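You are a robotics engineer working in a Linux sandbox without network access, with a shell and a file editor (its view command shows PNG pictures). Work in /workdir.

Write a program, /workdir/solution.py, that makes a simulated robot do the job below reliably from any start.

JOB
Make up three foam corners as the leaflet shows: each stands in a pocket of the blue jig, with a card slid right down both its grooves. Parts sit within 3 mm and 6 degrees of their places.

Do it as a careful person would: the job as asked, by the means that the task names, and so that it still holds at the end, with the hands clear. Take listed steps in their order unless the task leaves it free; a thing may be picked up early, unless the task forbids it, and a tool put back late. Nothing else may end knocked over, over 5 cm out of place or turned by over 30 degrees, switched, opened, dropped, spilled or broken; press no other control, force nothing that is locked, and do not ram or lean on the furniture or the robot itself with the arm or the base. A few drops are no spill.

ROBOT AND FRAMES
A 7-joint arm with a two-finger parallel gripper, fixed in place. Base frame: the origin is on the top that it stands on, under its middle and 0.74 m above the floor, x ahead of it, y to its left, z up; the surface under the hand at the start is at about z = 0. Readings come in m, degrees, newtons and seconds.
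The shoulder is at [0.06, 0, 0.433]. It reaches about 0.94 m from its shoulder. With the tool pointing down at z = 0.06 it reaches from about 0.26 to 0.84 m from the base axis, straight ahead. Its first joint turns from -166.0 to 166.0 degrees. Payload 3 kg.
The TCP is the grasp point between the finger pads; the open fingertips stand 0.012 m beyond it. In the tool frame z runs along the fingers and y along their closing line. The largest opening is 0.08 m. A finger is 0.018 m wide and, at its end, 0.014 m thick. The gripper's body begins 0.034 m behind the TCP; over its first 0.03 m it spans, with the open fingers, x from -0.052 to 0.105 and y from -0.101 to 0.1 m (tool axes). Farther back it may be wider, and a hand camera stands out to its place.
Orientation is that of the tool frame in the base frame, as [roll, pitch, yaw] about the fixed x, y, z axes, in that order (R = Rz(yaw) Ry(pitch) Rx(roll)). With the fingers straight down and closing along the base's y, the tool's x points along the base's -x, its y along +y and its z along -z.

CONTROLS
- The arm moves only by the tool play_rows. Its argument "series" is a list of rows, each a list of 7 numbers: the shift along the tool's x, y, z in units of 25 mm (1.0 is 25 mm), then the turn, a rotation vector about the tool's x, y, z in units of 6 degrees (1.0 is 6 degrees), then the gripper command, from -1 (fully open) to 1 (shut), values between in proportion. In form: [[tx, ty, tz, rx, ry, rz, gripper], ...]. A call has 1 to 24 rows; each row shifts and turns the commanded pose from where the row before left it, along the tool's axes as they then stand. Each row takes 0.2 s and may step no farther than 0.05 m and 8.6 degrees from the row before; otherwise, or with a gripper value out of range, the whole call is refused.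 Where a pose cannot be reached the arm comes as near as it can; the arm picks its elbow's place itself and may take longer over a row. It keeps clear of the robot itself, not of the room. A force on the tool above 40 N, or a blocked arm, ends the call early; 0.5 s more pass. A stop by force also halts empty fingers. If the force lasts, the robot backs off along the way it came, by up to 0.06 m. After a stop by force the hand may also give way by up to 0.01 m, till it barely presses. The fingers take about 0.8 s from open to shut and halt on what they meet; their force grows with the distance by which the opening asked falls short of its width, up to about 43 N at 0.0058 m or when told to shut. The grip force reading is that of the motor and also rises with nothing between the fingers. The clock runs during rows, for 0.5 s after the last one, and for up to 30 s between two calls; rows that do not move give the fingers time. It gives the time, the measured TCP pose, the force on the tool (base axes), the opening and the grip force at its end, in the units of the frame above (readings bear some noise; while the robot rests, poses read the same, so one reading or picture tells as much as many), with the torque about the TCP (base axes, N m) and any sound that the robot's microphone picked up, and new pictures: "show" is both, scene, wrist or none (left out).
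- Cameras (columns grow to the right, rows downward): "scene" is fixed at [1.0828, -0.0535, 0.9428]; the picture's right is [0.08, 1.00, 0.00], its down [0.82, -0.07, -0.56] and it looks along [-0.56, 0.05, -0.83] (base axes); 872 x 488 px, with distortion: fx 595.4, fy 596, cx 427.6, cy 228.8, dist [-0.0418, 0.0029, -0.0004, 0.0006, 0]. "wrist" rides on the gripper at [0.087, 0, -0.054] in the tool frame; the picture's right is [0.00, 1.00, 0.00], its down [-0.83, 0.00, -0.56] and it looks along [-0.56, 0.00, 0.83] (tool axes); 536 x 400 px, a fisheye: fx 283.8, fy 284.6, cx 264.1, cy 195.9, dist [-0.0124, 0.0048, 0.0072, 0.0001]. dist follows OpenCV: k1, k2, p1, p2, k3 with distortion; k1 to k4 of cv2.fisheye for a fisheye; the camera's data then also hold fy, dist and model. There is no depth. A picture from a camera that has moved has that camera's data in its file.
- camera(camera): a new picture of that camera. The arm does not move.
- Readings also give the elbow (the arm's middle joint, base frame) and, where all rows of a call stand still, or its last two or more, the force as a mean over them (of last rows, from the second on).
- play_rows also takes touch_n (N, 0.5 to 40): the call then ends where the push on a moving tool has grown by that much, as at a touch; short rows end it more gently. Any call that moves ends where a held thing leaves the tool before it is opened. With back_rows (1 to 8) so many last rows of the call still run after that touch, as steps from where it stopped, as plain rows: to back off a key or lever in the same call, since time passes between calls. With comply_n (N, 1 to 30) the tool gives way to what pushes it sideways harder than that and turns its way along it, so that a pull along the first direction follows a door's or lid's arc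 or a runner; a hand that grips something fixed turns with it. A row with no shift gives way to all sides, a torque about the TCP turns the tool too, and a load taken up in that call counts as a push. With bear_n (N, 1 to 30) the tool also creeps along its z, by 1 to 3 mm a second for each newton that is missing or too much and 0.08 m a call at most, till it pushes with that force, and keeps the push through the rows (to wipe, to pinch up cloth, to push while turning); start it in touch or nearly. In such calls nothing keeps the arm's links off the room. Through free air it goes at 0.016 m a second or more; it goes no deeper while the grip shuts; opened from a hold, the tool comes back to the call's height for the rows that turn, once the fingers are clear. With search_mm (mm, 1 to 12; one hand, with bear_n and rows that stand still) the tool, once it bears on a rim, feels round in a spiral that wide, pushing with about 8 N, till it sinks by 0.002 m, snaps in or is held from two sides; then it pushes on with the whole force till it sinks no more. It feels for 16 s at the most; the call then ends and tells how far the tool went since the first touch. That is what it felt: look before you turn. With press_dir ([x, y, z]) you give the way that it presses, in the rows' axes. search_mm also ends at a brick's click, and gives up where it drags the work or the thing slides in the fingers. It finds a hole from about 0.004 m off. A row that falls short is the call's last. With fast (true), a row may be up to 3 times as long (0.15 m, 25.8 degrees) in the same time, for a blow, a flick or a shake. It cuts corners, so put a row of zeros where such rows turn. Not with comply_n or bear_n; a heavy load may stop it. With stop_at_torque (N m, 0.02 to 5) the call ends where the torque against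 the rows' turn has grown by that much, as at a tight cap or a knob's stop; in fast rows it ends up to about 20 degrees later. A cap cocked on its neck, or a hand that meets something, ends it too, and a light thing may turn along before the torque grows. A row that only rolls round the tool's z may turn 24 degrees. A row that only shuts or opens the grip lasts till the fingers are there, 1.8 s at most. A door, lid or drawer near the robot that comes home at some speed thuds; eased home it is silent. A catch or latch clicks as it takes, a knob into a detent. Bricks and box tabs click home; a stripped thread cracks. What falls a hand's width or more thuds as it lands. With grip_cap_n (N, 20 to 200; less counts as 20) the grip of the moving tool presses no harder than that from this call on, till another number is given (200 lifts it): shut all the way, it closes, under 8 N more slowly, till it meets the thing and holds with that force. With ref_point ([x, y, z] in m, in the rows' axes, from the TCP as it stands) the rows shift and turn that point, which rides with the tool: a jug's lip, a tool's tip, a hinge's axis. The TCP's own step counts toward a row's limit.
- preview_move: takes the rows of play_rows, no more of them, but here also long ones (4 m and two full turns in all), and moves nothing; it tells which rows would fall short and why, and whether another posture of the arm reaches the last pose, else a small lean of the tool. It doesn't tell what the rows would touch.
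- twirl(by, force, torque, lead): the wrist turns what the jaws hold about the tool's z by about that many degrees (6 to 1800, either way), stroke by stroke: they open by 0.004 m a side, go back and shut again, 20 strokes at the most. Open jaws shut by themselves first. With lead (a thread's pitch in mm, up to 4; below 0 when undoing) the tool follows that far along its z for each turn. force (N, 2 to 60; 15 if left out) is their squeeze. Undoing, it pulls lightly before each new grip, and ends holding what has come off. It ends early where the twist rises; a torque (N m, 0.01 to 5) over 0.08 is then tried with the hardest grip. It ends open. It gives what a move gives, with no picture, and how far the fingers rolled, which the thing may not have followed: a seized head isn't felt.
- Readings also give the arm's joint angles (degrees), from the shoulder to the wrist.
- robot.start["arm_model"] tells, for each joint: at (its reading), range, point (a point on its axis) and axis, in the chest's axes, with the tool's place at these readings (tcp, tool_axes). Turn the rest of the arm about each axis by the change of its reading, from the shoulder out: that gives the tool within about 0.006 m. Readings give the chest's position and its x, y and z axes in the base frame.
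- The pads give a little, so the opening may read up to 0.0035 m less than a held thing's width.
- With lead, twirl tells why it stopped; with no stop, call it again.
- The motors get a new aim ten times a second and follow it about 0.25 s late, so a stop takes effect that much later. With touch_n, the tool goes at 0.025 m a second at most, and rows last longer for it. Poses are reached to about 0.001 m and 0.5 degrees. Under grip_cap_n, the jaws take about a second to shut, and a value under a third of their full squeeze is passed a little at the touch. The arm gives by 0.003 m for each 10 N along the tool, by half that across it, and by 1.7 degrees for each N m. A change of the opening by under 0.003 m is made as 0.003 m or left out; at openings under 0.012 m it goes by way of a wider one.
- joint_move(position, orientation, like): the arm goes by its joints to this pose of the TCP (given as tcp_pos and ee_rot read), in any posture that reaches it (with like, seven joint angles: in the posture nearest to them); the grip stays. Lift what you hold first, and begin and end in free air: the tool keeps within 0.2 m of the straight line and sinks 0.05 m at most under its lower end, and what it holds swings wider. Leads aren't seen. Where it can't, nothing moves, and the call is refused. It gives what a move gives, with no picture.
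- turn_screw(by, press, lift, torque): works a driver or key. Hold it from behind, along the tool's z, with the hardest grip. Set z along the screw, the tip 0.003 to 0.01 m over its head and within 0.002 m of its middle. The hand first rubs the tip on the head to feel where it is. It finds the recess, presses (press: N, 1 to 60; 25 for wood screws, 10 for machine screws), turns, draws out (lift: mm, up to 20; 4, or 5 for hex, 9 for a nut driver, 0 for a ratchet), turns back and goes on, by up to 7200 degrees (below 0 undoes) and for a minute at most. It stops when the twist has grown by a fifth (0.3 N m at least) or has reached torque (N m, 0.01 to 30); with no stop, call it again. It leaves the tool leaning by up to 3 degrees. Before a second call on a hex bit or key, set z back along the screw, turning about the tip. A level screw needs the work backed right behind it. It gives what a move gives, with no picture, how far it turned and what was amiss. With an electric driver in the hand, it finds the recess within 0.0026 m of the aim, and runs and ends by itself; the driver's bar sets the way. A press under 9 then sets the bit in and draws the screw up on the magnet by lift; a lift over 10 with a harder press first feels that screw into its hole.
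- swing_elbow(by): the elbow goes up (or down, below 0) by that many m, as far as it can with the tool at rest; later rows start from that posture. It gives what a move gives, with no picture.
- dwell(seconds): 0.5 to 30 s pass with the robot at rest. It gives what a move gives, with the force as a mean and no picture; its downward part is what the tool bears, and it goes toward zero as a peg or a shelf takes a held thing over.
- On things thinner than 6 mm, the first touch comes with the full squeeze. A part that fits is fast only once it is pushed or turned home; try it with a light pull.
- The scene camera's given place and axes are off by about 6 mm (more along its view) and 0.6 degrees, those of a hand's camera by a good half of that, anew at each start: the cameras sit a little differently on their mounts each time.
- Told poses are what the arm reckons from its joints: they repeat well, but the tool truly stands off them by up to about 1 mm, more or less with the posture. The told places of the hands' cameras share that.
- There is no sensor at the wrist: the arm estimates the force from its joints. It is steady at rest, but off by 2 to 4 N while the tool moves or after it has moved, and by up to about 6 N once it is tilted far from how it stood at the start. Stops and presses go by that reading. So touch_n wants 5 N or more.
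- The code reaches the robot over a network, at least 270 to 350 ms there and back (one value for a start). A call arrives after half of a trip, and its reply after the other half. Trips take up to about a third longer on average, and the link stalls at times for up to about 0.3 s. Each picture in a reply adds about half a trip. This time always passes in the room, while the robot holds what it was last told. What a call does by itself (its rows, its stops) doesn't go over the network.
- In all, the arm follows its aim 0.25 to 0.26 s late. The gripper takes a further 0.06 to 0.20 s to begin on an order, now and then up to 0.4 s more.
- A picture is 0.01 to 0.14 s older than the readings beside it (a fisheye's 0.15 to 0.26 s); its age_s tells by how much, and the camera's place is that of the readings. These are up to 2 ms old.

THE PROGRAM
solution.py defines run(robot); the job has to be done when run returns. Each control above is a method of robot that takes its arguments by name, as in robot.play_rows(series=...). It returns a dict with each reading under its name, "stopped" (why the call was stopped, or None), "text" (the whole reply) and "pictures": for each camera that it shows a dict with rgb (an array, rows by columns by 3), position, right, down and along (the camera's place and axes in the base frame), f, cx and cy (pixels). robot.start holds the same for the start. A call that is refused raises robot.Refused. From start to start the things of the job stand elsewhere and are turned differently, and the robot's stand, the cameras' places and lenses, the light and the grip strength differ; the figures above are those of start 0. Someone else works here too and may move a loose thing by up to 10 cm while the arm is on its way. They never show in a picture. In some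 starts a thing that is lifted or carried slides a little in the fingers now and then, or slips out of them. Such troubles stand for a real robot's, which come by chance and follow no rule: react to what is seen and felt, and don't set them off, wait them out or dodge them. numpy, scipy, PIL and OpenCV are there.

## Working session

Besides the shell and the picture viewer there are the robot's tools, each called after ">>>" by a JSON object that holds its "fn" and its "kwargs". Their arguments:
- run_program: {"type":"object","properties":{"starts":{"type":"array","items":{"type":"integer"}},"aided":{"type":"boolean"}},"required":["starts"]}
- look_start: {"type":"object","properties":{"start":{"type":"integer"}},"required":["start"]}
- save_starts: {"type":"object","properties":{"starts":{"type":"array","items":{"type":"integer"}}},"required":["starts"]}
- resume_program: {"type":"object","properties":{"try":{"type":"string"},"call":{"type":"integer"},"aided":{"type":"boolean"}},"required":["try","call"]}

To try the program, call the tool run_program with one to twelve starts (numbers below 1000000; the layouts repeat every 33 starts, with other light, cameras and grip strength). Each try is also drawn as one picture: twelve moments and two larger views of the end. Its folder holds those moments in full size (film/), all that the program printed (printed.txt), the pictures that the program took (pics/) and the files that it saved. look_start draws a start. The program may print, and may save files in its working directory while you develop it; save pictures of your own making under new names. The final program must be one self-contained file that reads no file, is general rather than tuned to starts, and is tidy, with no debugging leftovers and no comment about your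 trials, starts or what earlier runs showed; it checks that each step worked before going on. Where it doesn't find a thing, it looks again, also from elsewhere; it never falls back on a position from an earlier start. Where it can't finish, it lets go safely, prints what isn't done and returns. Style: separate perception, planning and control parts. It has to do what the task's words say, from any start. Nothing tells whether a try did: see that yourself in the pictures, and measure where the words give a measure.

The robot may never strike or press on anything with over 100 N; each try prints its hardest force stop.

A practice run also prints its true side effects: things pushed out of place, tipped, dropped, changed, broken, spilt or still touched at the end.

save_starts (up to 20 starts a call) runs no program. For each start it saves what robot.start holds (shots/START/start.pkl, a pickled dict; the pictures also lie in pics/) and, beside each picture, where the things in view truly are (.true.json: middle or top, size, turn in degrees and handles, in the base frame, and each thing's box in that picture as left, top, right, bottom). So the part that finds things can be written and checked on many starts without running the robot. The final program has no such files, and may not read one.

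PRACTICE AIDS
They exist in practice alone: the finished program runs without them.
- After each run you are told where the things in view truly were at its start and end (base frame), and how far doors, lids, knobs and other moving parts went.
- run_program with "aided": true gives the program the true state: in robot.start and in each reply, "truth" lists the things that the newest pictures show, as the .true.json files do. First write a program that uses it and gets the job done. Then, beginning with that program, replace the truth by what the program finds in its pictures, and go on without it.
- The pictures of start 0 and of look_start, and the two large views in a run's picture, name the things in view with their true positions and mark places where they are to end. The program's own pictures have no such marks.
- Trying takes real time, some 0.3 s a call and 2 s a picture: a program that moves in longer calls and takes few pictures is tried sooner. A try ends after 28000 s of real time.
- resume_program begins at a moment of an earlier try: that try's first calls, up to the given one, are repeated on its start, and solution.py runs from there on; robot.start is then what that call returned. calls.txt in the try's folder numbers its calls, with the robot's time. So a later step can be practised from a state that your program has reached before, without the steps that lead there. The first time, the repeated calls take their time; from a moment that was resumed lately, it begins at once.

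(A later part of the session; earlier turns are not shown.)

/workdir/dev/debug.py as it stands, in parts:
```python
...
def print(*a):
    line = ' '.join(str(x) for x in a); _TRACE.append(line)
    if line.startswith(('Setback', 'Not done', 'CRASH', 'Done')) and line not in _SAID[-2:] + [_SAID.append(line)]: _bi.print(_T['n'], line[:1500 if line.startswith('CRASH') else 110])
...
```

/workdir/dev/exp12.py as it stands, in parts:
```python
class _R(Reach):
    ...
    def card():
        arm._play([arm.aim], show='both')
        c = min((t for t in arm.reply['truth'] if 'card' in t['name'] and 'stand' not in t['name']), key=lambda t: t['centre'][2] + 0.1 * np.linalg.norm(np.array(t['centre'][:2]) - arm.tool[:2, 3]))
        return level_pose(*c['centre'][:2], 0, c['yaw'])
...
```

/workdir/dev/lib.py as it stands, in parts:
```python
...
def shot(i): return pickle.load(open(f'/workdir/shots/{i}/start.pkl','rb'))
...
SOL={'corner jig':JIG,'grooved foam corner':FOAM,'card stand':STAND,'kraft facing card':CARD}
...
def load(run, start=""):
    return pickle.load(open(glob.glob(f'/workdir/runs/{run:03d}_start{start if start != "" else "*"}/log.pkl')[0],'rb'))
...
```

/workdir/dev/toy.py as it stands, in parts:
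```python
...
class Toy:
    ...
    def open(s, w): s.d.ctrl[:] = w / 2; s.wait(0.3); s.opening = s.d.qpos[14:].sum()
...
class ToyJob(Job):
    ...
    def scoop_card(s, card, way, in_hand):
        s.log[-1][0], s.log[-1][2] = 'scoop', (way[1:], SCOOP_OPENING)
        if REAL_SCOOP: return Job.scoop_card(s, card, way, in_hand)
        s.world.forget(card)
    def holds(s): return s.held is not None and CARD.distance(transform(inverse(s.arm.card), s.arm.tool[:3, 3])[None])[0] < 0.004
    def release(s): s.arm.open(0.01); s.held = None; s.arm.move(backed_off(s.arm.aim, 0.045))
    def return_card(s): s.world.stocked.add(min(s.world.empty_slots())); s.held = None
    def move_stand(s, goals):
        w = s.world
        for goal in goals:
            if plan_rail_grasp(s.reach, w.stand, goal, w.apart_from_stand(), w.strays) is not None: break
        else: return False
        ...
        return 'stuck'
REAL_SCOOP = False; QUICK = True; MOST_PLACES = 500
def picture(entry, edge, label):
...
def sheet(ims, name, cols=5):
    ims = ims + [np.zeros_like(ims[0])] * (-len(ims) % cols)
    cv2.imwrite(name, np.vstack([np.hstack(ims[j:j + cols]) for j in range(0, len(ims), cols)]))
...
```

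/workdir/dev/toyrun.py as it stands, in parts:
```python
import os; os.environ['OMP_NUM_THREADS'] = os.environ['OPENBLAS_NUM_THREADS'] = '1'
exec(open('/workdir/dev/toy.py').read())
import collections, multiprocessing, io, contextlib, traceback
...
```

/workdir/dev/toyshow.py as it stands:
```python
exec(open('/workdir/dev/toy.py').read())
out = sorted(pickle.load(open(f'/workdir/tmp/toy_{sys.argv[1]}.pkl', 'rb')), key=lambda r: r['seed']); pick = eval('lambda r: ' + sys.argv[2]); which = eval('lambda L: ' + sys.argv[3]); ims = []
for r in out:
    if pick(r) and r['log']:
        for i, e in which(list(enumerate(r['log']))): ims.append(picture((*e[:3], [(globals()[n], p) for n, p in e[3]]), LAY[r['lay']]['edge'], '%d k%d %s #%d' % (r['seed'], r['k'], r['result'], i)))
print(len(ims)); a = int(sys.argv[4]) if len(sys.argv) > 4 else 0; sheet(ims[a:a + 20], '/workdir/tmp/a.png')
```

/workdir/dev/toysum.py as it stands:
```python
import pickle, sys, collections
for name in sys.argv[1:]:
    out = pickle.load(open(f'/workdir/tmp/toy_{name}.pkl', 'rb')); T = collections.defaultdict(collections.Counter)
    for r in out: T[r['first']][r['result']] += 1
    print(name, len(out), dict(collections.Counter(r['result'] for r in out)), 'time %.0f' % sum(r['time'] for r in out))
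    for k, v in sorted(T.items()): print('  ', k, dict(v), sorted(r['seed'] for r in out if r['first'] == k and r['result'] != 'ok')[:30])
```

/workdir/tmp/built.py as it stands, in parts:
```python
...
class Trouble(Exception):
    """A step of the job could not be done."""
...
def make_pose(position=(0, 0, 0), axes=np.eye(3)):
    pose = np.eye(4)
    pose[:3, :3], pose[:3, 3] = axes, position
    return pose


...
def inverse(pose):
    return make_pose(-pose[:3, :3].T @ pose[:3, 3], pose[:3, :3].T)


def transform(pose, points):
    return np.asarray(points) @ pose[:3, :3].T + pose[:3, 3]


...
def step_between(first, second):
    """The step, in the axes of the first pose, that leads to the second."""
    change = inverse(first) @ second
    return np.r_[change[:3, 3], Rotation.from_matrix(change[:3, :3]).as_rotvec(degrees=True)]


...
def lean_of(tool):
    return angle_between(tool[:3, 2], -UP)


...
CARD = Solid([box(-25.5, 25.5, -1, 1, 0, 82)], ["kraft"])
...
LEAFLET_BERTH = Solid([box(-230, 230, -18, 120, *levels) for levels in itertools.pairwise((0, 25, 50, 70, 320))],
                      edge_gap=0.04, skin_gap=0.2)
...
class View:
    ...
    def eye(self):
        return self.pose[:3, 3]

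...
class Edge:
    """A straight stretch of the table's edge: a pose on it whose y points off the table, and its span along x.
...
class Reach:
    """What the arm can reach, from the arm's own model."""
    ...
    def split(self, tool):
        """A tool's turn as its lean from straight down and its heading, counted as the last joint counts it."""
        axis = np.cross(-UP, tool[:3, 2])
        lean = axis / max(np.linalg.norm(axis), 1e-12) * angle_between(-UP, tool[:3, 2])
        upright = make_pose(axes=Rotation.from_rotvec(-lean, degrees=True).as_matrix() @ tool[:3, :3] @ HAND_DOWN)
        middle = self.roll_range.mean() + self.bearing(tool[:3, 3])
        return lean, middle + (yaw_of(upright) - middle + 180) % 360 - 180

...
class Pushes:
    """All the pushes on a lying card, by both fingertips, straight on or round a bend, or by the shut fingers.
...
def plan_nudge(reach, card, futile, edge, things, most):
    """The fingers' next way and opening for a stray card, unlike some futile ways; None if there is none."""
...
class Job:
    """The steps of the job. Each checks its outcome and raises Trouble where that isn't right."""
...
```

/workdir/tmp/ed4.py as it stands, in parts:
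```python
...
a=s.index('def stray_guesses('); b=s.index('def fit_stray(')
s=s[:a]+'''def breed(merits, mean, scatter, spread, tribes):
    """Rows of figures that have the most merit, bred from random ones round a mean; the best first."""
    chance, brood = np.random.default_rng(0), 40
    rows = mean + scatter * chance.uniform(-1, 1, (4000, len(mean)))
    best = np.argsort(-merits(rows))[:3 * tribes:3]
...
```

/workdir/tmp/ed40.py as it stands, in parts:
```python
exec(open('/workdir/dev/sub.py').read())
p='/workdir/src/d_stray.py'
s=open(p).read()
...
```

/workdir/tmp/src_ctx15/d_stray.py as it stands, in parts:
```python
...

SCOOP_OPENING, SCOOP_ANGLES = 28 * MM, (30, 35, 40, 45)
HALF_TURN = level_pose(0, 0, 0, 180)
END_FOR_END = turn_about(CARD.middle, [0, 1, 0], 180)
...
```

View /workdir/tmp/a.png

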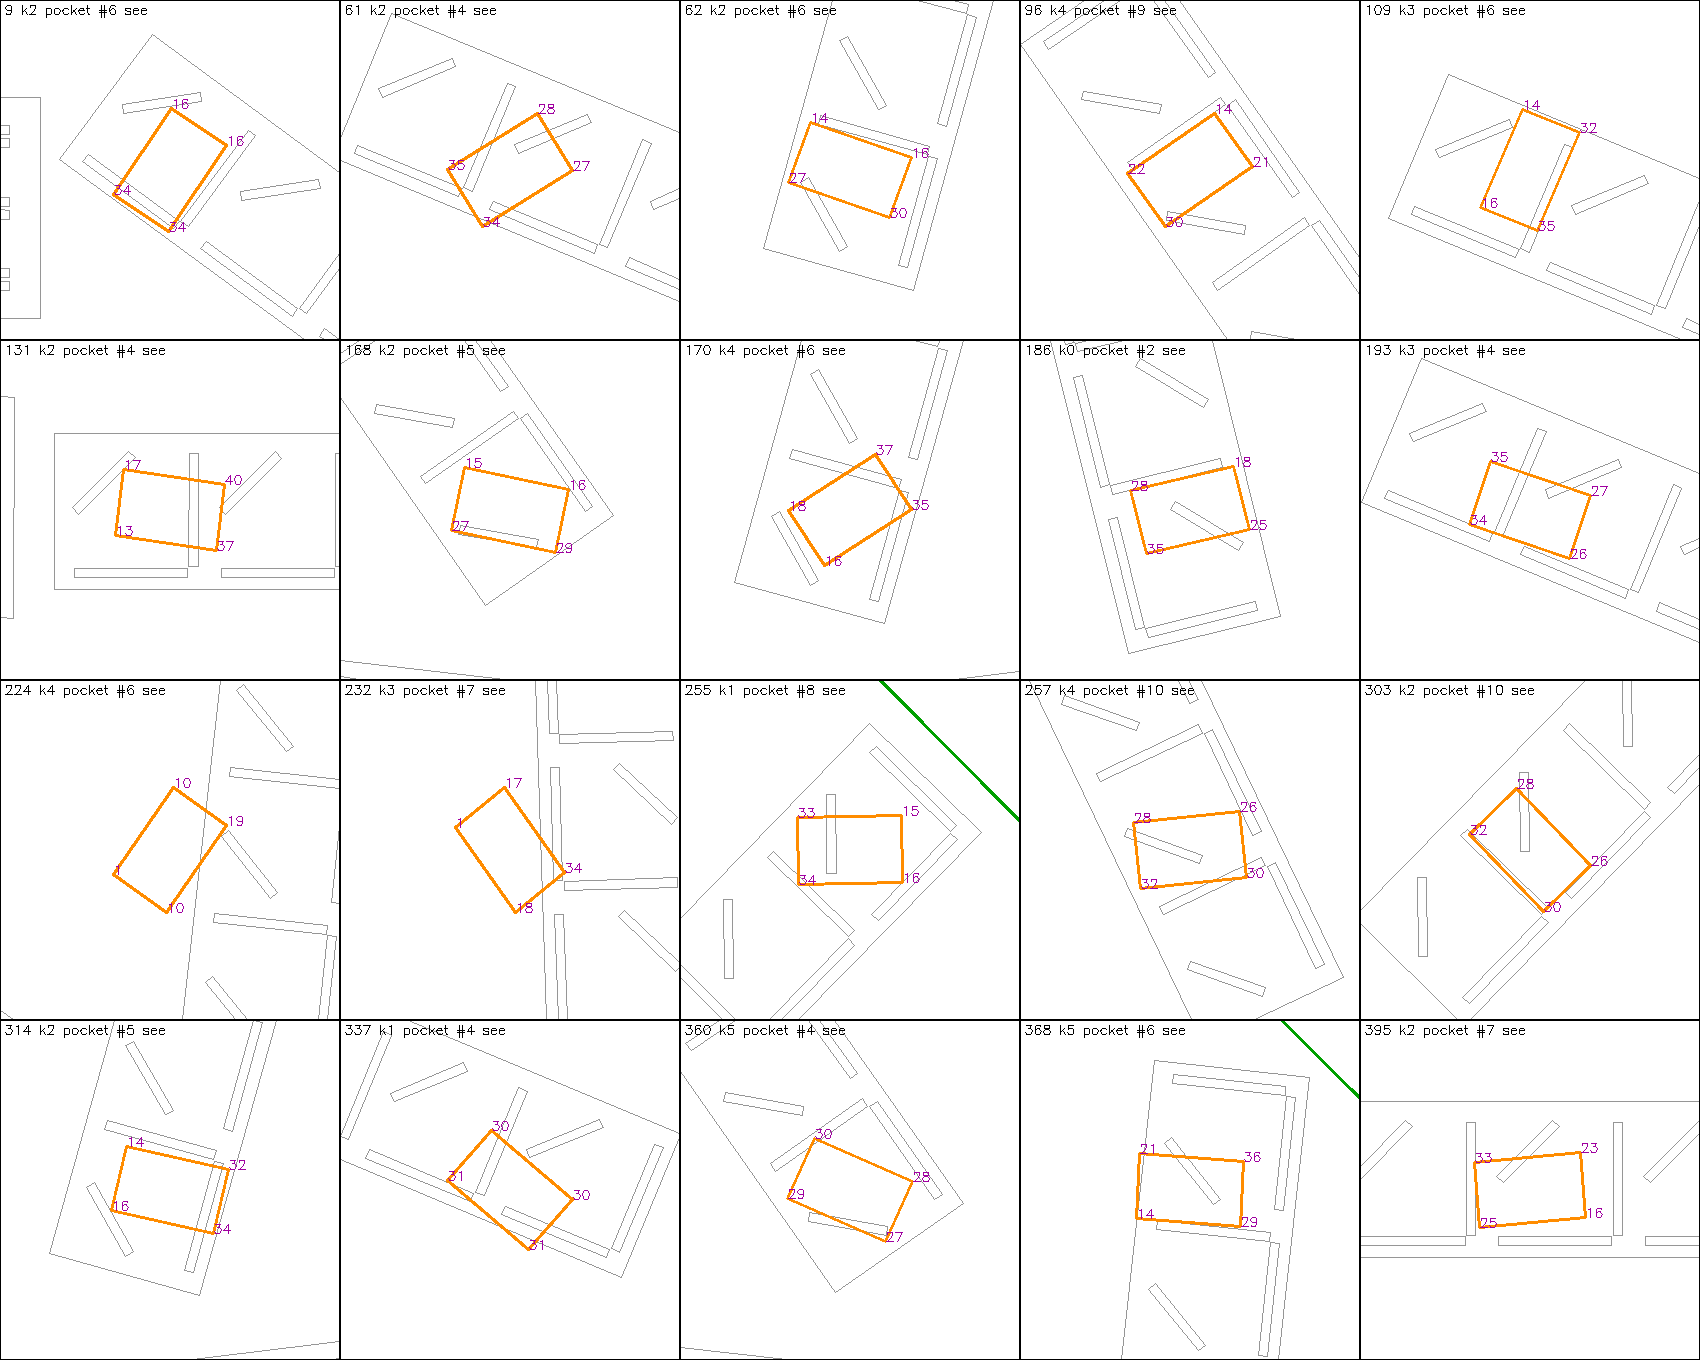

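```bash
cd /workdir; cp -r src tmp/src_ctx16; cat src/d_plan.py | sed -n 1,400p
```

```text
# ======================================================================================
# Planning
# ======================================================================================

# ---- The arm's reach and its ways ----------------------------------------------------

HAND_DOWN = np.diag([-1.0, 1.0, -1.0])
TRAVEL_HEIGHT, CARRY_HEIGHT, SWING_HEIGHT, SEARCH_HEIGHT, OVER_LEAFLET = 0.19, 0.225, 0.26, 0.32, 0.36
INNER_RADIUS, CARD_RADIUS = 0.36, 0.33  # how near to the robot's axis the hand travels, and takes a card
LEAST_SPARE, MOST_LEAN, WIDEST_BEARING = 3 * MM, 56, 105
FOAM_OPENING, CARD_OPENING, RAIL_OPENING = 46 * MM, 22 * MM, 30 * MM


class Reach:
    """What the arm can reach, from the arm's own model."""

    def __init__(self, start):
        model = start["arm_model"]
        points, along = np.array(model["point"]), np.array(model["tool_axes"])[2]
        self.shoulder = np.array(start["chest position"]) + points[0] @ np.array(start["chest axes"])
        self.upper_arm, self.forearm = np.linalg.norm([points[3] - points[0], points[4] - points[3]], axis=1)
        self.stretch = self.upper_arm + self.forearm
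        self.least_bend = model["range"][5][0] + angle_between(points[4] - points[3], model["axis"][4])
        hand = np.array(model["tcp"]) - points[4]
        self.hand_length = abs(hand @ along)
        self.wrist_offset = np.sqrt(hand @ hand - self.hand_length ** 2)
        self.roll_range = -np.array(model["range"][6])[::-1]

    def spare(self, tool):
        """How much farther the arm could stretch at this pose of the tool."""
        back = self.shoulder - (tool[:3, 3] - self.hand_length * tool[:3, 2])
        height = back @ tool[:3, 2]
        return self.stretch - np.hypot(height, np.linalg.norm(back - height * tool[:3, 2]) - self.wrist_offset)

    def radius(self, pose):
        return np.linalg.norm((pose[:3, 3] - self.shoulder)[:2])

    def wrist_radius(self, tools):
        wrists = tools[..., :2, 3] - self.hand_length * tools[..., :2, 2]
        return np.linalg.norm(wrists - self.shoulder[:2], axis=-1)

    def bearing(self, position):
        return np.degrees(np.arctan2(position[1] - self.shoulder[1], position[0] - self.shoulder[0]))

    def outward(self, pose):
        return unit((pose[:3, 3] - self.shoulder) * [1, 1, 0])

    def at_radius(self, tool, radius):
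        return shifted(tool, self.outward(tool) * (radius - self.radius(tool)))

    def kept_out(self, tool, radius=INNER_RADIUS):
        """The pose, moved away from the robot's body if it lies inside the radius."""
        return self.at_radius(tool, max(radius, self.radius(tool)))

    def within(self, tool):
        """The pose, drawn in towards the robot as far as the arm needs to reach it."""
        while self.spare(tool) < LEAST_SPARE and self.radius(tool) > INNER_RADIUS:
            tool = self.at_radius(tool, self.radius(tool) - 3 * MM)
        return tool

    def split(self, tool):
        """A tool's turn as its lean from straight down and its heading, counted as the last joint counts it."""
        axis = np.cross(-UP, tool[:3, 2])
        lean = axis / max(np.linalg.norm(axis), 1e-12) * angle_between(-UP, tool[:3, 2])
        upright = make_pose(axes=Rotation.from_rotvec(-lean, degrees=True).as_matrix() @ tool[:3, :3] @ HAND_DOWN)
        middle = self.roll_range.mean() + self.bearing(tool[:3, 3])
        return lean, middle + (yaw_of(upright) - middle + 180) % 360 - 180

    def roll_spare(self, tool):
        """About how many degrees the last joint stands from its nearer stop."""
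        roll = self.split(tool)[1] - self.bearing(tool[:3, 3])
        return min(roll - self.roll_range[0], self.roll_range[1] - roll)

    def bend_spare(self, tool):
        """About how many degrees farther the hand could lean outwards at its wrist, with the elbow up."""
        outward = self.outward(tool)
        lean = np.arcsin(tool[:3, 2] @ outward)
        wrist = (tool[:3, 3] - self.shoulder - self.hand_length * tool[:3, 2]
                 - self.wrist_offset * (np.cos(lean) * outward + np.sin(lean) * UP))
        span = np.linalg.norm(wrist)
        corner = np.arccos(min(1, (span ** 2 + self.forearm ** 2 - self.upper_arm ** 2) / (2 * span * self.forearm)))
        return angle_between(wrist, -UP) - np.degrees(corner + lean) - self.least_bend

    def allows(self, poses, stretch=LEAST_SPARE, roll=15):
        """Whether the arm can take all these poses of the tool with so much to spare."""
        return all(self.spare(tool) > stretch and self.roll_spare(tool) > roll and self.bend_spare(tool) > roll / 3
                   for tool in poses)

    def upright_place(self, tool):
        """The pose, moved to where the upper arm stands nearly upright, so that its roll hardly swings the hand."""
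        return shifted(self.at_radius(at_height(tool, 0.4), 0.6), self.hand_length * (tool[:3, 2] + UP))

    def plain_posture(self, tool):
        """Rough joint angles for a pose, with the elbow straight up."""
        bearing = self.bearing(tool[:3, 3])
        return np.array([bearing, 10, 0, 110, 0, 60, bearing - self.split(tool)[1]])

    def path(self, start, goal, stride, turn_stride=8.0):
        """Poses along the straight line, the hand turning the way round that keeps its last joint in range."""
        (lean0, yaw0), (lean1, yaw1) = self.split(start), self.split(goal)
        if apart(start, goal)[1] < 20:
            yaw1 = yaw0 + (yaw1 - yaw0 + 180) % 360 - 180
        swing = np.hypot(np.linalg.norm(lean1 - lean0), yaw1 - yaw0) * 1.1
        count = int(max(1, np.ceil(apart(start, goal)[0] / stride), np.ceil(swing / turn_stride)))
        least = min(self.radius(start), self.radius(goal), INNER_RADIUS) - MM

        def pose_at(part):
            lean = Rotation.from_rotvec(lean0 + part * (lean1 - lean0), degrees=True).as_matrix()
            axes = lean @ turn(UP, yaw0 + part * (yaw1 - yaw0)) @ HAND_DOWN
            return self.kept_out(make_pose(start[:3, 3] + part * (goal[:3, 3] - start[:3, 3]), axes), least)

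        for count in range(count, 10 * count):
            poses = [pose_at(part) for part in np.arange(1, count + 1) / count]
            if max(np.linalg.norm((a - b)[:3, 3]) for a, b in zip(poses, [start] + poses)) < 1.15 * stride:
                break
        return poses


def viewpoint(reach, mount, target, heading, height, slope=60):
    """A pose of the tool at a height from which the hand's camera looks down a slope at a point, along a heading."""
    natural = np.degrees(np.arcsin(mount[2, 2]))
    outward = heading + (reach.bearing(target) - heading + 180) % 360 - 180
    options = itertools.product(np.linspace(heading, outward, 7), range(slope, 14, -7), (0, 20, -20, 40, -40))
    for way, tilt, pan in sorted(options, key=lambda o: abs(o[0] - heading) - 2 * o[1] + abs(o[2]) / 3):
        upright = turn(UP, way + pan) @ HAND_DOWN
        axes = turn(upright[:, 1], tilt - natural) @ upright
        sight, tool = turn(UP, -pan) @ axes @ mount[:3, 2], make_pose(target - axes @ mount[:3, 3], axes)
        tool = reach.kept_out(shifted(tool, sight * (height - tool[2, 3]) / sight[2]))
        if reach.allows([tool], 0.015) and abs(reach.bearing(tool[:3, 3])) < WIDEST_BEARING:
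            return tool
    raise Trouble("that place is too far away to look at")


def plan_crossing(reach, start, goal, height, obstacles):
    """Where the hand rises to and comes down from between two poses: at a height, or higher to clear obstacles."""
    for level in (height, OVER_LEAFLET):
        ends = [reach.within(reach.kept_out(at_height(pose, max(level, pose[2, 3])))) for pose in (start, goal)]
        if all(gap(whole_hand(pose, FOAM_OPENING), obstacles) > 0 for pose in reach.path(*ends, 0.05, 20)):
            break
    return ends


def hand_has_room(poses, opening, things, edge, margin=2 * MM):
    """Whether the hand keeps clear of the things and of the table, which ends at its edge, at all these poses."""
    rims = np.reshape([transform(pose, CARD.edge_points) for solid, pose in things if solid is CARD], (-1, 3))
    for tool in poses:
        hand = whole_hand(tool, opening)
        points = points_of(hand)
        beyond, above = transform(inverse(edge.pose), points)[:, 1:].T
        if (np.maximum(beyond, above).min() < margin or gap_from(points, things + ROBOT_BODY) < margin
                or gap_from(rims, hand) < margin):
            return False
    return True


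# ---- Corners -------------------------------------------------------------------------

LEVEL, STANDING, TUMBLED = 3, 8, 35  # grades of tilt
ELBOW_ROOM = 0.22  # a corner this near to a stray card may be in the hand's way


class Grasp:
    """A pinch on a corner's wall, or on its end with the lip. With a skew the corner swings square to the pads.

    It knows the tool's pose in the corner's frame, and the corner's in the tool's frame once it is held.
    """

    def __init__(self, wall, side, along, depth, pitch, skew=0):
        self.wall, self.skew, self.width = wall, skew, WALL if along < LIP_BEGINS else WALL_AND_LIP
        way = WALL_WAYS[wall]
        point = APEX_FOOT + along * way + self.width / 2 * WALL_WAYS[1 - wall] + (FOAM_HEIGHT - depth) * UP
        closing = np.cross(-UP, side * way)
        axes = turn(closing, side * pitch) @ np.c_[side * way, closing, -UP]
        self.tool = make_pose(point, turn(way, skew) @ axes)
        self.held = inverse(make_pose(point, axes))
        self.cost = abs(pitch) + 2.5 * abs(skew) + 0.4 * abs(along - 56 * MM) / MM + 3 * (side < 0)
        self.upright = abs(pitch) <= 10


# Grasps for a corner that stands, for one that has tumbled, and for one that stands almost out of reach.
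TOP_GRASPS = sorted((Grasp(wall, side, along * MM, 11 * MM, pitch, skew)
                     for wall, side, along in itertools.product((0, 1), (1, -1), (49, 56, 63))
                     for pitch in range(-45, 46, 5) for skew in range(-40, 41, 5)), key=lambda grasp: grasp.cost)
END_GRASPS = [Grasp(wall, side, 83 * MM, depth, -pitch) for pitch in (45, 36, 54, 90, 70, 110, 135, 126, 144)
              for wall, side, depth in itertools.product((0, 1), (-1, 1), (20 * MM, 50 * MM))]
NIPS = [Grasp(wall, side, along * MM, depth * MM, -pitch, skew)
        for along, depth in ((83, 12), (90, 8), (93, 6), (96, 4)) for skew in (0, 10, -10, 20, -20)
        for wall, side, pitch in itertools.product((0, 1), (1, -1), (35, 45, 54))]
RESTS = [np.eye(4), *(make_pose(45 * MM * UP, turn(np.cross(way, UP), 90)) @ make_pose(-FOAM.middle)
                      for way in WALL_WAYS)]


def grasp_fits(reach, grasp, foam, things):
    """Whether the arm reaches a grasp, and the hand has room on its way in and after the pinch."""
    tool = foam @ grasp.tool
    if lean_of(tool) > MOST_LEAN or not reach.allows([tool], 0, 20):
        return False
    way_in = [backed_off(tool, d) for d in (0, 0.012, 0.024)]
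    return (all(clearance(whole_hand(pose, FOAM_OPENING), [(FOAM, foam)]) > 2 * MM for pose in way_in)
            and clearance(whole_hand(foam @ inverse(grasp.held), grasp.width + 3 * MM), [(FOAM, foam)]) > 1 * MM
            and all(clearance(whole_hand(pose, FOAM_OPENING), things) > 4 * MM for pose in way_in[::2]))


def can_seat(reach, tool, things):
    """Whether the tool can take this pose to stand a corner in the jig."""
    return lean_of(tool) < 27.5 and reach.allows([tool], 0.015) and gap(whole_hand(tool, FOAM_OPENING), things) > 2 * MM


def plan_grasp(reach, foam, seat, things):
    """The best grasp of a corner's top, if possible one that also serves to seat it; None if there is none."""
    best = None
    for grasp in TOP_GRASPS:
        if best and grasp.cost >= best[0]:
            break
        tool, placing = foam @ grasp.tool, seat @ inverse(grasp.held)
        if reach.spare(tool) < LEAST_SPARE:
            continue
        direct = grasp.upright and reach.allows([placing], 0.02, 20)
        strain = np.interp(reach.spare(tool), (0, 0.01, 0.02), (25, 5, 0))
        cost = grasp.cost + strain + 0.2 * max(0, 70 - reach.roll_spare(tool))
        cramp = 0.2 * max(0, 70 - reach.roll_spare(placing)) + 0.5 * max(0, 0.34 - reach.radius(placing)) / MM
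        cost += min(cramp, 29) if direct else 30
        if (not best or cost < best[0]) and grasp_fits(reach, grasp, foam, things):
            best = cost, grasp


def plan_tug(reach, foam, nip, things):
    """The shift that draws a corner nearer to the robot and leaves it and the hand the most room."""
    def room(shift):
        parts = [(FOAM, foam), *whole_hand(foam @ nip.tool, FOAM_OPENING)]
        return min(gap(placed(make_pose(shift), parts), tall(things)), 0.01)

    return max((-length * turn(UP, yaw) @ reach.outward(foam)
                for length in (0.06, 0.04) for yaw in (0, 25, -25, 45, -45)), key=room)


def resting_places(reach, foam, held, landmarks, edge, things, stray_cards):
    """Free places within easy reach, near the landmarks, where a held corner can be put down to be taken anew.

    It is stood upright if the hand can lean that far, and else laid on a wall, crosswise to the arm.
    Places that leave the hand room round stray cards come first.
    """
    stance = next((stance for stance in RESTS if lean_of(stance @ inverse(held)) < MOST_LEAN), RESTS[-1])
    bounds, middle = [pose[:3, 3] for pose in landmarks], transform(foam, FOAM.middle)
    options = []
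    for x, y in middle[:2] + np.array(list(itertools.product(np.arange(-0.4, 0.41, 0.025), repeat=2))):
        spot = level_pose(x, y, 6 * MM)
        outside = max(0, -depth_within(bounds, spot[:3, 3]))
        if outside < 0.1 and 0.42 < reach.radius(spot) < 0.76 and edge.inside(spot) > 0.07:
            cramp = sum(max(0, ELBOW_ROOM + 0.04 - apart(spot, footing(card))[0]) for card in stray_cards)
            options += [(np.hypot(*(middle[:2] - (x, y))) + 2 * outside + 5 * cramp + abs(swing) * MM, spot, swing)
                        for swing in range(-180, 180, 30)]
    for _, spot, swing in sorted(options, key=lambda option: option[0]):
        place = spot @ level_pose(0, 0, 0, yaw_of(foam @ inverse(stance)) + swing) @ stance
        tool = place @ inverse(held)
        if (reach.allows([tool], 0.02, 20) and abs(place[:3, 2] @ reach.outward(place)) < 0.6
                and gap([(FOAM, place)], things) > 25 * MM
                and clearance(whole_hand(tool, FOAM_OPENING), things) > 6 * MM):
            yield place


def plan_low_route(reach, start, goal, held, things):
    """Poses of the tool that carry a corner round the tall things; they end short of the goal where that can't be.

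    The corner keeps to the stretch of table between the jig and the corners, where nothing else stands.
    """
    load = [(FOAM, start @ held), (FOAM, goal @ held)]
    bounds = np.vstack([transform(pose, solid.corners) for solid, pose in things + load if solid in (FOAM, JIG)])
    points = transform(inverse(start), points_of([load[0], *whole_hand(start, WALL)])[::5])

    def room(poses):
        return min(gap_from(transform(pose, points), tall(things)) for pose in poses)

    def free(first, last):
        poses = reach.path(first, last, 15 * MM)
        return (all(depth_within(bounds, transform(pose @ held, FOAM.middle)) > 0.02 for pose in poses)
                and all(reach.spare(pose) > 0 for pose in poses) and all(room([pose]) > least for pose in poses))

    def exits(end):
        shifts = [turn(UP, yaw)[:, 0] * length for length in (0.06, 0.12) for yaw in range(0, 360, 30)]
        return [pose for pose in (shifted(end, shift) for shift in [0.0, *shifts]) if free(end, pose)]

    least = min(12 * MM, room([start, goal]) - MM)
    outs, ins = exits(start), exits(goal)
    routes = sorted(itertools.product(outs, ins),
                    key=lambda route: sum(apart(*leg)[0] for leg in zip((start, *route), (*route, goal))))
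    for route in routes[:60]:
        if free(*route):
            return [*route, goal]
    return [min(outs + [start], key=lambda pose: apart(pose, goal)[0])]


# ---- Cards and their stand -----------------------------------------------------------

CARD_GRIP_DEPTHS = 8 * MM, 5 * MM, 2 * MM
RAIL_GRIP = 22 * MM


def away_from_robot(reach, stand):
    """The level direction across the stand's slots that leads away from the robot."""
    across = stand[:3, 1] * [1, 1, 0]
    return across * np.sign(across @ (stand[:3, 3] - reach.shoulder))


def plan_card_order(reach, stand, slots, jig, strays):
    """Slots in the order to use them: those clear of stray things first, the outer line first, the jig's side first."""
    def rank(slot):
        card = stand @ SLOTS[slot]
        parts = [(CARD, card), *hand_parts(card @ inverse(card_in_hand(CARD_GRIP_DEPTHS[0])), CARD_OPENING)]
        return gap(parts, strays) < MM, -round(SLOTS[slot][:3, 3] @ away, 3), apart(card, jig)[0]

    away = stand[:3, :3].T @ away_from_robot(reach, stand)
    return sorted(slots, key=rank)


def plan_stand_shift(reach, stand, slots, edge, things, stray_cards):
    """How to draw the stand away from the robot's body so that the hand gets at the cards in these slots.

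    It stops before it meets a thing, comes near the table's edge or could sweep a stray card over that.
    """
    def innermost(shift):
        return min(reach.radius(shifted(stand, shift * away) @ SLOTS[slot]) for slot in slots)

    def is_safe(shift):
        moved = shifted(stand, shift * away)
        swept = [footing(card) for card in stray_cards
                 if gap_from(transform(card, CARD.edge_points) * [1, 1, 0] + MM * UP, [(STAND, moved)]) < MM]
        return (edge.inside(moved) > 0.065 and gap([(STAND, moved)], things) > 4 * MM
                and all(edge.inside(shifted(card, shift * away)) > 0.01 for card in swept))

    shift, away = 0.0, away_from_robot(reach, stand)
    if innermost(shift) < CARD_RADIUS - 0.015:
        while innermost(shift) < CARD_RADIUS and is_safe(shift + 5 * MM):
            shift += 5 * MM
    return shift * away


def roomier_places(reach, stand, jig, edge, things):
    """Free places for the stand, farther from the jig and the robot's body; the roomiest first."""
    def room(place):
        return min(reach.radius(place), 0.42) + apart(place, jig)[0]

    places = [shifted(stand, length * turn(UP, yaw) @ edge.pose[:3, 0])
              for length in (0.06, 0.1, 0.14) for yaw in range(0, 360, 15)]
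    margin = min(0.1, edge.margin(stand) - 2 * MM)
    return sorted((place for place in places if edge.margin(place) > margin and room(place) > room(stand) + 0.02
                   and abs(reach.bearing(place[:3, 3])) < WIDEST_BEARING - 8
                   and gap([(STAND, place)], things + ROBOT_BODY) > 5 * MM), key=room, reverse=True)


def plan_stand_return(reach, stand, home):
    """Where to slide the stand on its way home: from far to the side, first to the line on which it was drawn out."""
    away = away_from_robot(reach, home)
    drawn_out = shifted(home, away * ((stand - home)[:3, 3] @ away))
    return drawn_out if min(apart(drawn_out, home)[0], apart(drawn_out, stand)[0]) > 0.05 else home


def plan_rail_grasp(reach, stand, goal, things, strays):
    """The pose of the tool that pinches a slot's rails and has room to slide the stand; None if there is none."""
    options = []
    for slot, flip in itertools.product(SLOTS, (0, 180)):
        grip = at_height(slot, RAIL_GRIP) @ make_pose(axes=turn(UP, flip) @ HAND_DOWN)
        way = [stand @ step_pose(part * step_between(stand, goal)) @ grip for part in np.linspace(0, 1, 5)]
        room = min(gap(whole_hand(pose, RAIL_OPENING), things + ROBOT_BODY) for pose in way)
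        roll = min(map(reach.roll_spare, way))
        if room > 5 * MM and roll > 15 and gap(whole_hand(way[0], RAIL_OPENING), strays) > 3 * MM:
            options.append((3 * min(room, 0.015) + reach.radius(way[-1]) + 1e-4 * roll, way[0]))
    return max(options, key=lambda option: option[0])[1] if options else None


def card_in_hand(depth, slant=0):
    """A card in the tool's frame, its x towards the camera, pinched so far below its top, or aslant at a corner."""
    axes = turn([0, 1, 0], -slant) @ np.diag([1.0, -1.0, -1.0])
    return inverse(make_pose((-17 * MM * min(slant / 45, 1), 0, CARD_HEIGHT - depth), axes))


def plan_card_grasp(reach, card, things):
    """The pose of the tool that pinches a card's top, and the card in the tool's frame."""
    options = []
    for flip, depth in itertools.product((0, 180), CARD_GRIP_DEPTHS):
        held = card_in_hand(depth)
        tool = card @ level_pose(0, 0, 0, flip) @ inverse(held)
        room = min(gap(whole_hand(tool, CARD_OPENING), things), 3 * MM)
        options.append((20 * room / MM + depth / MM + 0.2 * min(reach.roll_spare(tool), 90), tool, held))
    return max(options, key=lambda option: option[0])[1:]
```

```bash
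cd /workdir; cat dev/lib.py | head -40; cat > tmp/ed45.py <<'E'
def sub(path, old, new):
    s = open(path).read(); assert s.count(old) == 1, (path, old, s.count(old)); open(path, 'w').write(s.replace(old, new))
sub('dev/toy.py', """        if REAL_SCOOP: return Job.scoop_card(s, card, way, in_hand)
""", """        if REAL_SCOOP:
            note = ['SCOOP', round(lean_of(way[-1])), round(np.degrees(np.arccos(abs(card[2, 1])))), 'side' if abs(in_hand[2, 2]) < .3 else 'end']
            try: Job.scoop_card(s, card, way, in_hand)
            except Trouble as t: print(*note, 'FAIL', t); raise
            if not s.holds(): print(*note, 'FAIL lost'); raise Trouble('lost')
            c = inverse(s.arm.tool) @ s.arm.card
            e = min((step_between(in_hand @ make_pose(CARD.middle), c @ f @ g @ make_pose(CARD.middle)) for f in (np.eye(4), END_FOR_END) for g in (np.eye(4), HALF_TURN)), key=lambda e: np.abs(e[3:]).sum())
            print(*note, 'OK', (e[[0, 2]] * 1e3).round(), round(e[4])); return
""")
sub('dev/toy.py', "REAL_SCOOP = False;", "REAL_SCOOP = True;")
sub('src/d_stray.py', "(30, 35, 40, 45)", "(30, 35, 40, 45, 52, 60, 68)")
E
python3 tmp/ed45.py; python3 - <<'E'
import pickle
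out=pickle.load(open('/workdir/tmp/toy_g.pkl','rb')); open('/workdir/tmp/bad.txt','w').write(repr(sorted(r['seed'] for r in out if r['result']!='ok')))
E
timeout 570 python3 dev/toyrun.py h "$(cat tmp/bad.txt)"; python3 dev/toysum.py h
```

```text
import glob, os, json, pickle, sys
src=''.join(open(f).read() for f in sorted(glob.glob('/workdir/src/*.py')))
open('/workdir/tmp/built.py','w').write(src)
exec(compile(src,'/workdir/tmp/built.py','exec'))
sys.path.insert(0,'/workdir/dev')
from mont import mont
IDS=sorted(int(x) for x in os.listdir('/workdir/shots') if os.path.exists(f'/workdir/shots/{x}/start.pkl'))
def shot(i): return pickle.load(open(f'/workdir/shots/{i}/start.pkl','rb'))
def truth(i,cam='scene'): return json.load(open(f'/workdir/shots/{i}/pics/000_{cam}.true.json'))['things']
SOL={'corner jig':JIG,'grooved foam corner':FOAM,'card stand':STAND,'kraft facing card':CARD}
def tpose(t): return level_pose(t['centre'][0],t['centre'][1],t['centre'][2]-t['size'][2]/2,t['yaw'])
def draw(view,items,scale=2,crop=None,label='',others=()):
    im=cv2.resize(np.clip(view.image,0,255).astype(np.uint8)[:,:,::-1],None,fx=scale,fy=scale,interpolation=cv2.INTER_CUBIC)
    for k,(s,p) in enumerate(items):
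        for u in visible_edges(view,s,p,[o for j,o in enumerate(items) if j!=k]+list(others))[1]:
            cv2.circle(im,tuple(np.round((u+.5)*scale-.5).astype(int)),1 if scale>1.9 else 0,(0,0,255),-1)
    if crop: im=im[int(crop[1]*scale):int(crop[3]*scale),int(crop[0]*scale):int(crop[2]*scale)].copy()
    cv2.putText(im,str(label),(4,14),0,.5,(0,255,255),1)
    return im
np.set_printoptions(precision=2,suppress=True,linewidth=170)
def load(run, start=""):
    return pickle.load(open(glob.glob(f'/workdir/runs/{run:03d}_start{start if start != "" else "*"}/log.pkl')[0],'rb'))
def lview(e):
    v=View(e['pic'],e['cast'],e['told'],e['error'],e['tool'],e['opening']); return v
def lfits(e): return [(SOL[f['name']],f['pose']) for f in e['fits']]
h 30 {'ok': 15, 'stuck': 7, 'pocket': 8} time 932
   foam {'pocket': 2} [96, 170]
   foam+card {'ok': 1} []
   foam+jig {'ok': 7, 'pocket': 6, 'stuck': 2} [61, 112, 168, 186, 224, 232, 255, 313]
   jig {'ok': 7, 'stuck': 5} [11, 187, 197, 259, 392]
```

```bash
cd /workdir; pkill -f toyrun.py; cat > dev/toysaid.py <<'E'
import pickle, sys
out = sorted(pickle.load(open(f'/workdir/tmp/toy_{sys.argv[1]}.pkl', 'rb')), key=lambda r: r['seed']); pick = eval('lambda r: ' + (sys.argv[2] if len(sys.argv) > 2 else 'True'))
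for r in out:
    if pick(r): print(r['seed'], r['result'], '%.0fs' % r['time'], ''.join(e[0][0].upper() if e[0] == 'scoop' else e[0][0] if e[0] != 'see' else '.' for e in r['log']), ' | '.join(l.replace('SCOOP ', '')[:50] for l in r['said'].split('\n') if l and not l.startswith('Setback: the fingers m'))[:300])
E
python3 dev/toysaid.py h
```

```text
9 ok 4s naaS 8 14 end OK [ 2. -2.] -1
11 stuck 60s nn.aaa. 
40 ok 33s .aannSnnne 11 24 side FAIL the fingers missed the stray card
42 ok 51s .anne 
61 pocket 81s aa.a. 
62 ok 2s SSnS 28 19 end FAIL the fingers closed on more than one | Setback: the fingers closed on more than one card. | 21 5 end FAIL the fingers met something on the way | 26 12 end OK [ 1. -3.] 0
96 pocket 51s n.sanaa.a. 
109 ok 1s SSSS 39 27 end FAIL the fingers closed on more than one | Setback: the fingers closed on more than one card. | 23 3 end FAIL the fingers met something on the way | 24 4 end FAIL the fingers met something on the way | 39 4 end OK [ -6. -10.] -5
112 stuck 6s .SsSaSa. 34 20 side FAIL the fingers closed on more than on | Setback: the fingers closed on more than one card. | 37 22 side FAIL the fingers missed the stray card | 28 22 side FAIL the fingers missed the stray card
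131 ok 1s aS 6 16 end OK [ 1. -2.] -1
168 pocket 9s Saa.aa. 29 3 end FAIL the fingers closed on more than one  | Setback: the fingers closed on more than one card.
170 pocket 4s .aaa.a. 
184 ok 76s .nnnannne 
186 pocket 35s a.. 
187 stuck 62s .naaa. 
193 ok 4s aSSS 30 8 end FAIL the fingers missed the stray card | 25 13 end FAIL the fingers closed on more than one | Setback: the fingers closed on more than one card. | 14 16 side OK [ 1. -0.] 1
197 stuck 25s aan. 
224 pocket 33s .aaa.a. 
232 pocket 57s .saaa.a. 
255 pocket 48s .sannaa.. 
257 ok 30s .annS 32 14 side OK [ 1. -0.] 0
259 stuck 85s ann.saaa. 
303 ok 58s .sSaaannnS 27 21 side FAIL the fingers closed on more than on | Setback: the fingers closed on more than one card. | 39 2 end OK [ 0. -4.] -1
313 stuck 19s n.aa. 
314 ok 32s aaS 8 14 end OK [-2. -1.] 2
337 ok 5s anSSSSSS 22 0 end FAIL the fingers missed the stray card | 29 1 end FAIL the fingers missed the stray card | 30 1 end FAIL the fingers missed the stray card | 23 1 end FAIL the fingers missed the stray card | 29 1 end FAIL the fingers missed the stray card | 39 31 end OK [  1. -12.] -5
360 ok 1s SSS 22 1 side FAIL the fingers missed the stray card | 29 2 side FAIL the fingers missed the stray card | 45 0 end OK [ 1. -5.] 2
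368 ok 11s saaS 25 13 side OK [2. 2.] 2
392 stuck 17s aa. 
395 ok 31s aSSnnne 19 4 end FAIL the fingers missed the stray card | 33 33 end FAIL the fingers closed on more than one | Setback: the fingers closed on more than one card.
```

```bash
cd /workdir; sed -i 's/K = 1.3$/K = ZOOM/; s/^REAL_SCOOP = True;/ZOOM = float(os.environ.get("ZOOM", 1.3)); REAL_SCOOP = True;/' dev/toy.py; ZOOM=0.55 python3 dev/toyshow.py g "r['result']=='stuck' or r['seed'] in (224,232)" "L[-1:]"
```

```text
15
```

View /workdir/tmp/a.png

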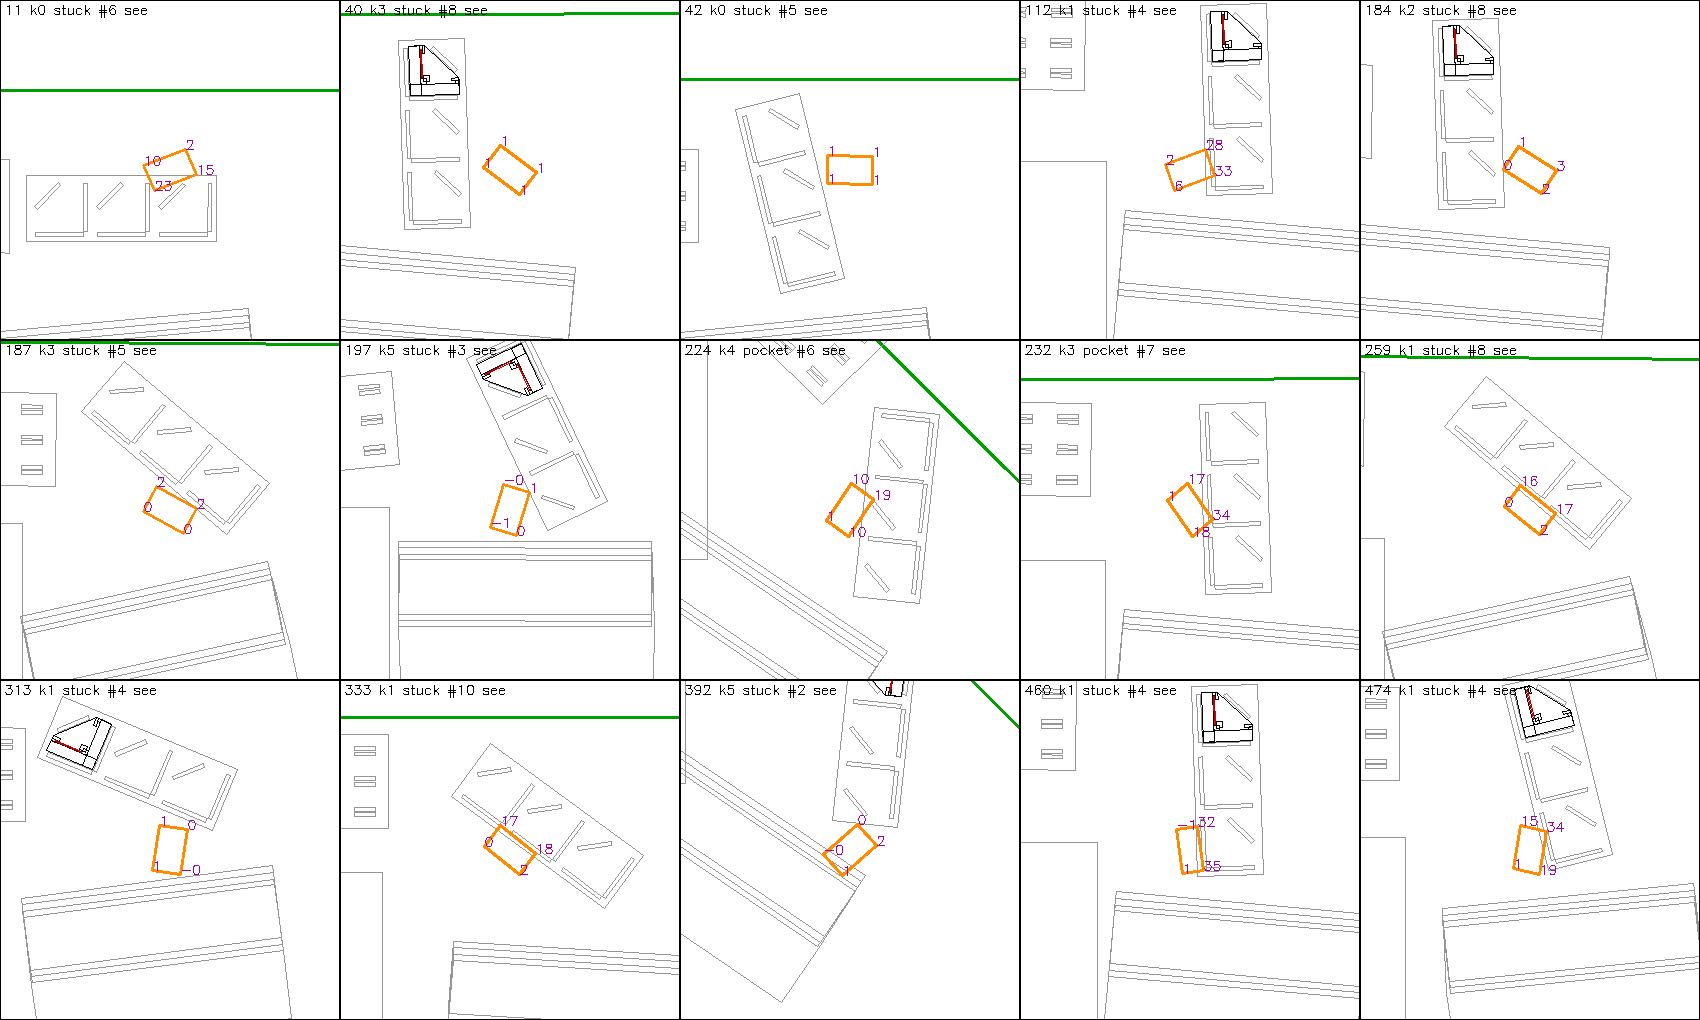

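```bash
cd /workdir; cat > tmp/t.py <<'E'
exec(open('/workdir/dev/toy.py').read())
L = load(68, 125); R = Reach(shot(125 % 33))
plans = [(i, e['plan']) for i, e in enumerate(L) if 'plan' in e]
print([i for i, _ in plans])
ZOOM = 0.42; ims = []
for i in (153, 156, 164, 234):
    card, futile, ed, things = dict(plans)[i]
    edge = Edge.__new__(Edge); edge.__dict__.update(ed); things = [(SOL.get(n, LEAFLET_BERTH), p) for n, p in things]
    MOST_PLACES = 1200
    seenp = []
    old = Pushes.free
    def free(s, reach, place, *a): seenp.append(place); return old(s, reach, place, *a)
    Pushes.free = free; t = time.time(); out = plan_nudge(R, card, futile, edge, things, np.inf); Pushes.free = old
    print(i, out is not None, len(seenp), time.time() - t, edge.span, len(futile))
    im = picture(('see', card, out, things), edge, str(i)); c = transform(card, CARD.middle)
    for p in seenp: cv2.circle(im, np.int32((p[:2, 3] - c[:2]) * [1e3, -1e3] * ZOOM + 170).tolist(), 1, (0, 0, 255), -1)
    cv2.circle(im, np.int32((R.shoulder[:2] - c[:2]) * [1e3, -1e3] * ZOOM + 170).tolist(), int(262 * ZOOM), (200, 200, 0), 1)
    ims.append(im)
sheet(ims, '/workdir/tmp/a.png', 4)
E
python3 tmp/t.py
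```

```text
[38, 43, 50, 66, 69, 72, 75, 78, 81, 84, 87, 90, 93, 96, 99, 128, 131, 139, 142, 150, 153, 156, 164, 207, 215, 223, 231, 234, 255, 303, 306, 327, 360, 363, 366, 387]
153 True 0 0.11494612693786621 (np.float64(-0.023217971280392984), np.float64(0.5974968424901346)) 0
156 False 1200 19.57862639427185 (np.float64(-0.02321787552171302), np.float64(0.6078058242074174)) 0
164 False 1200 18.770148754119873 (np.float64(-0.023218019855672803), np.float64(0.60780587206806)) 0
234 False 1200 17.581905603408813 (np.float64(-0.02321861519829102), np.float64(0.6552851964341169)) 0
```

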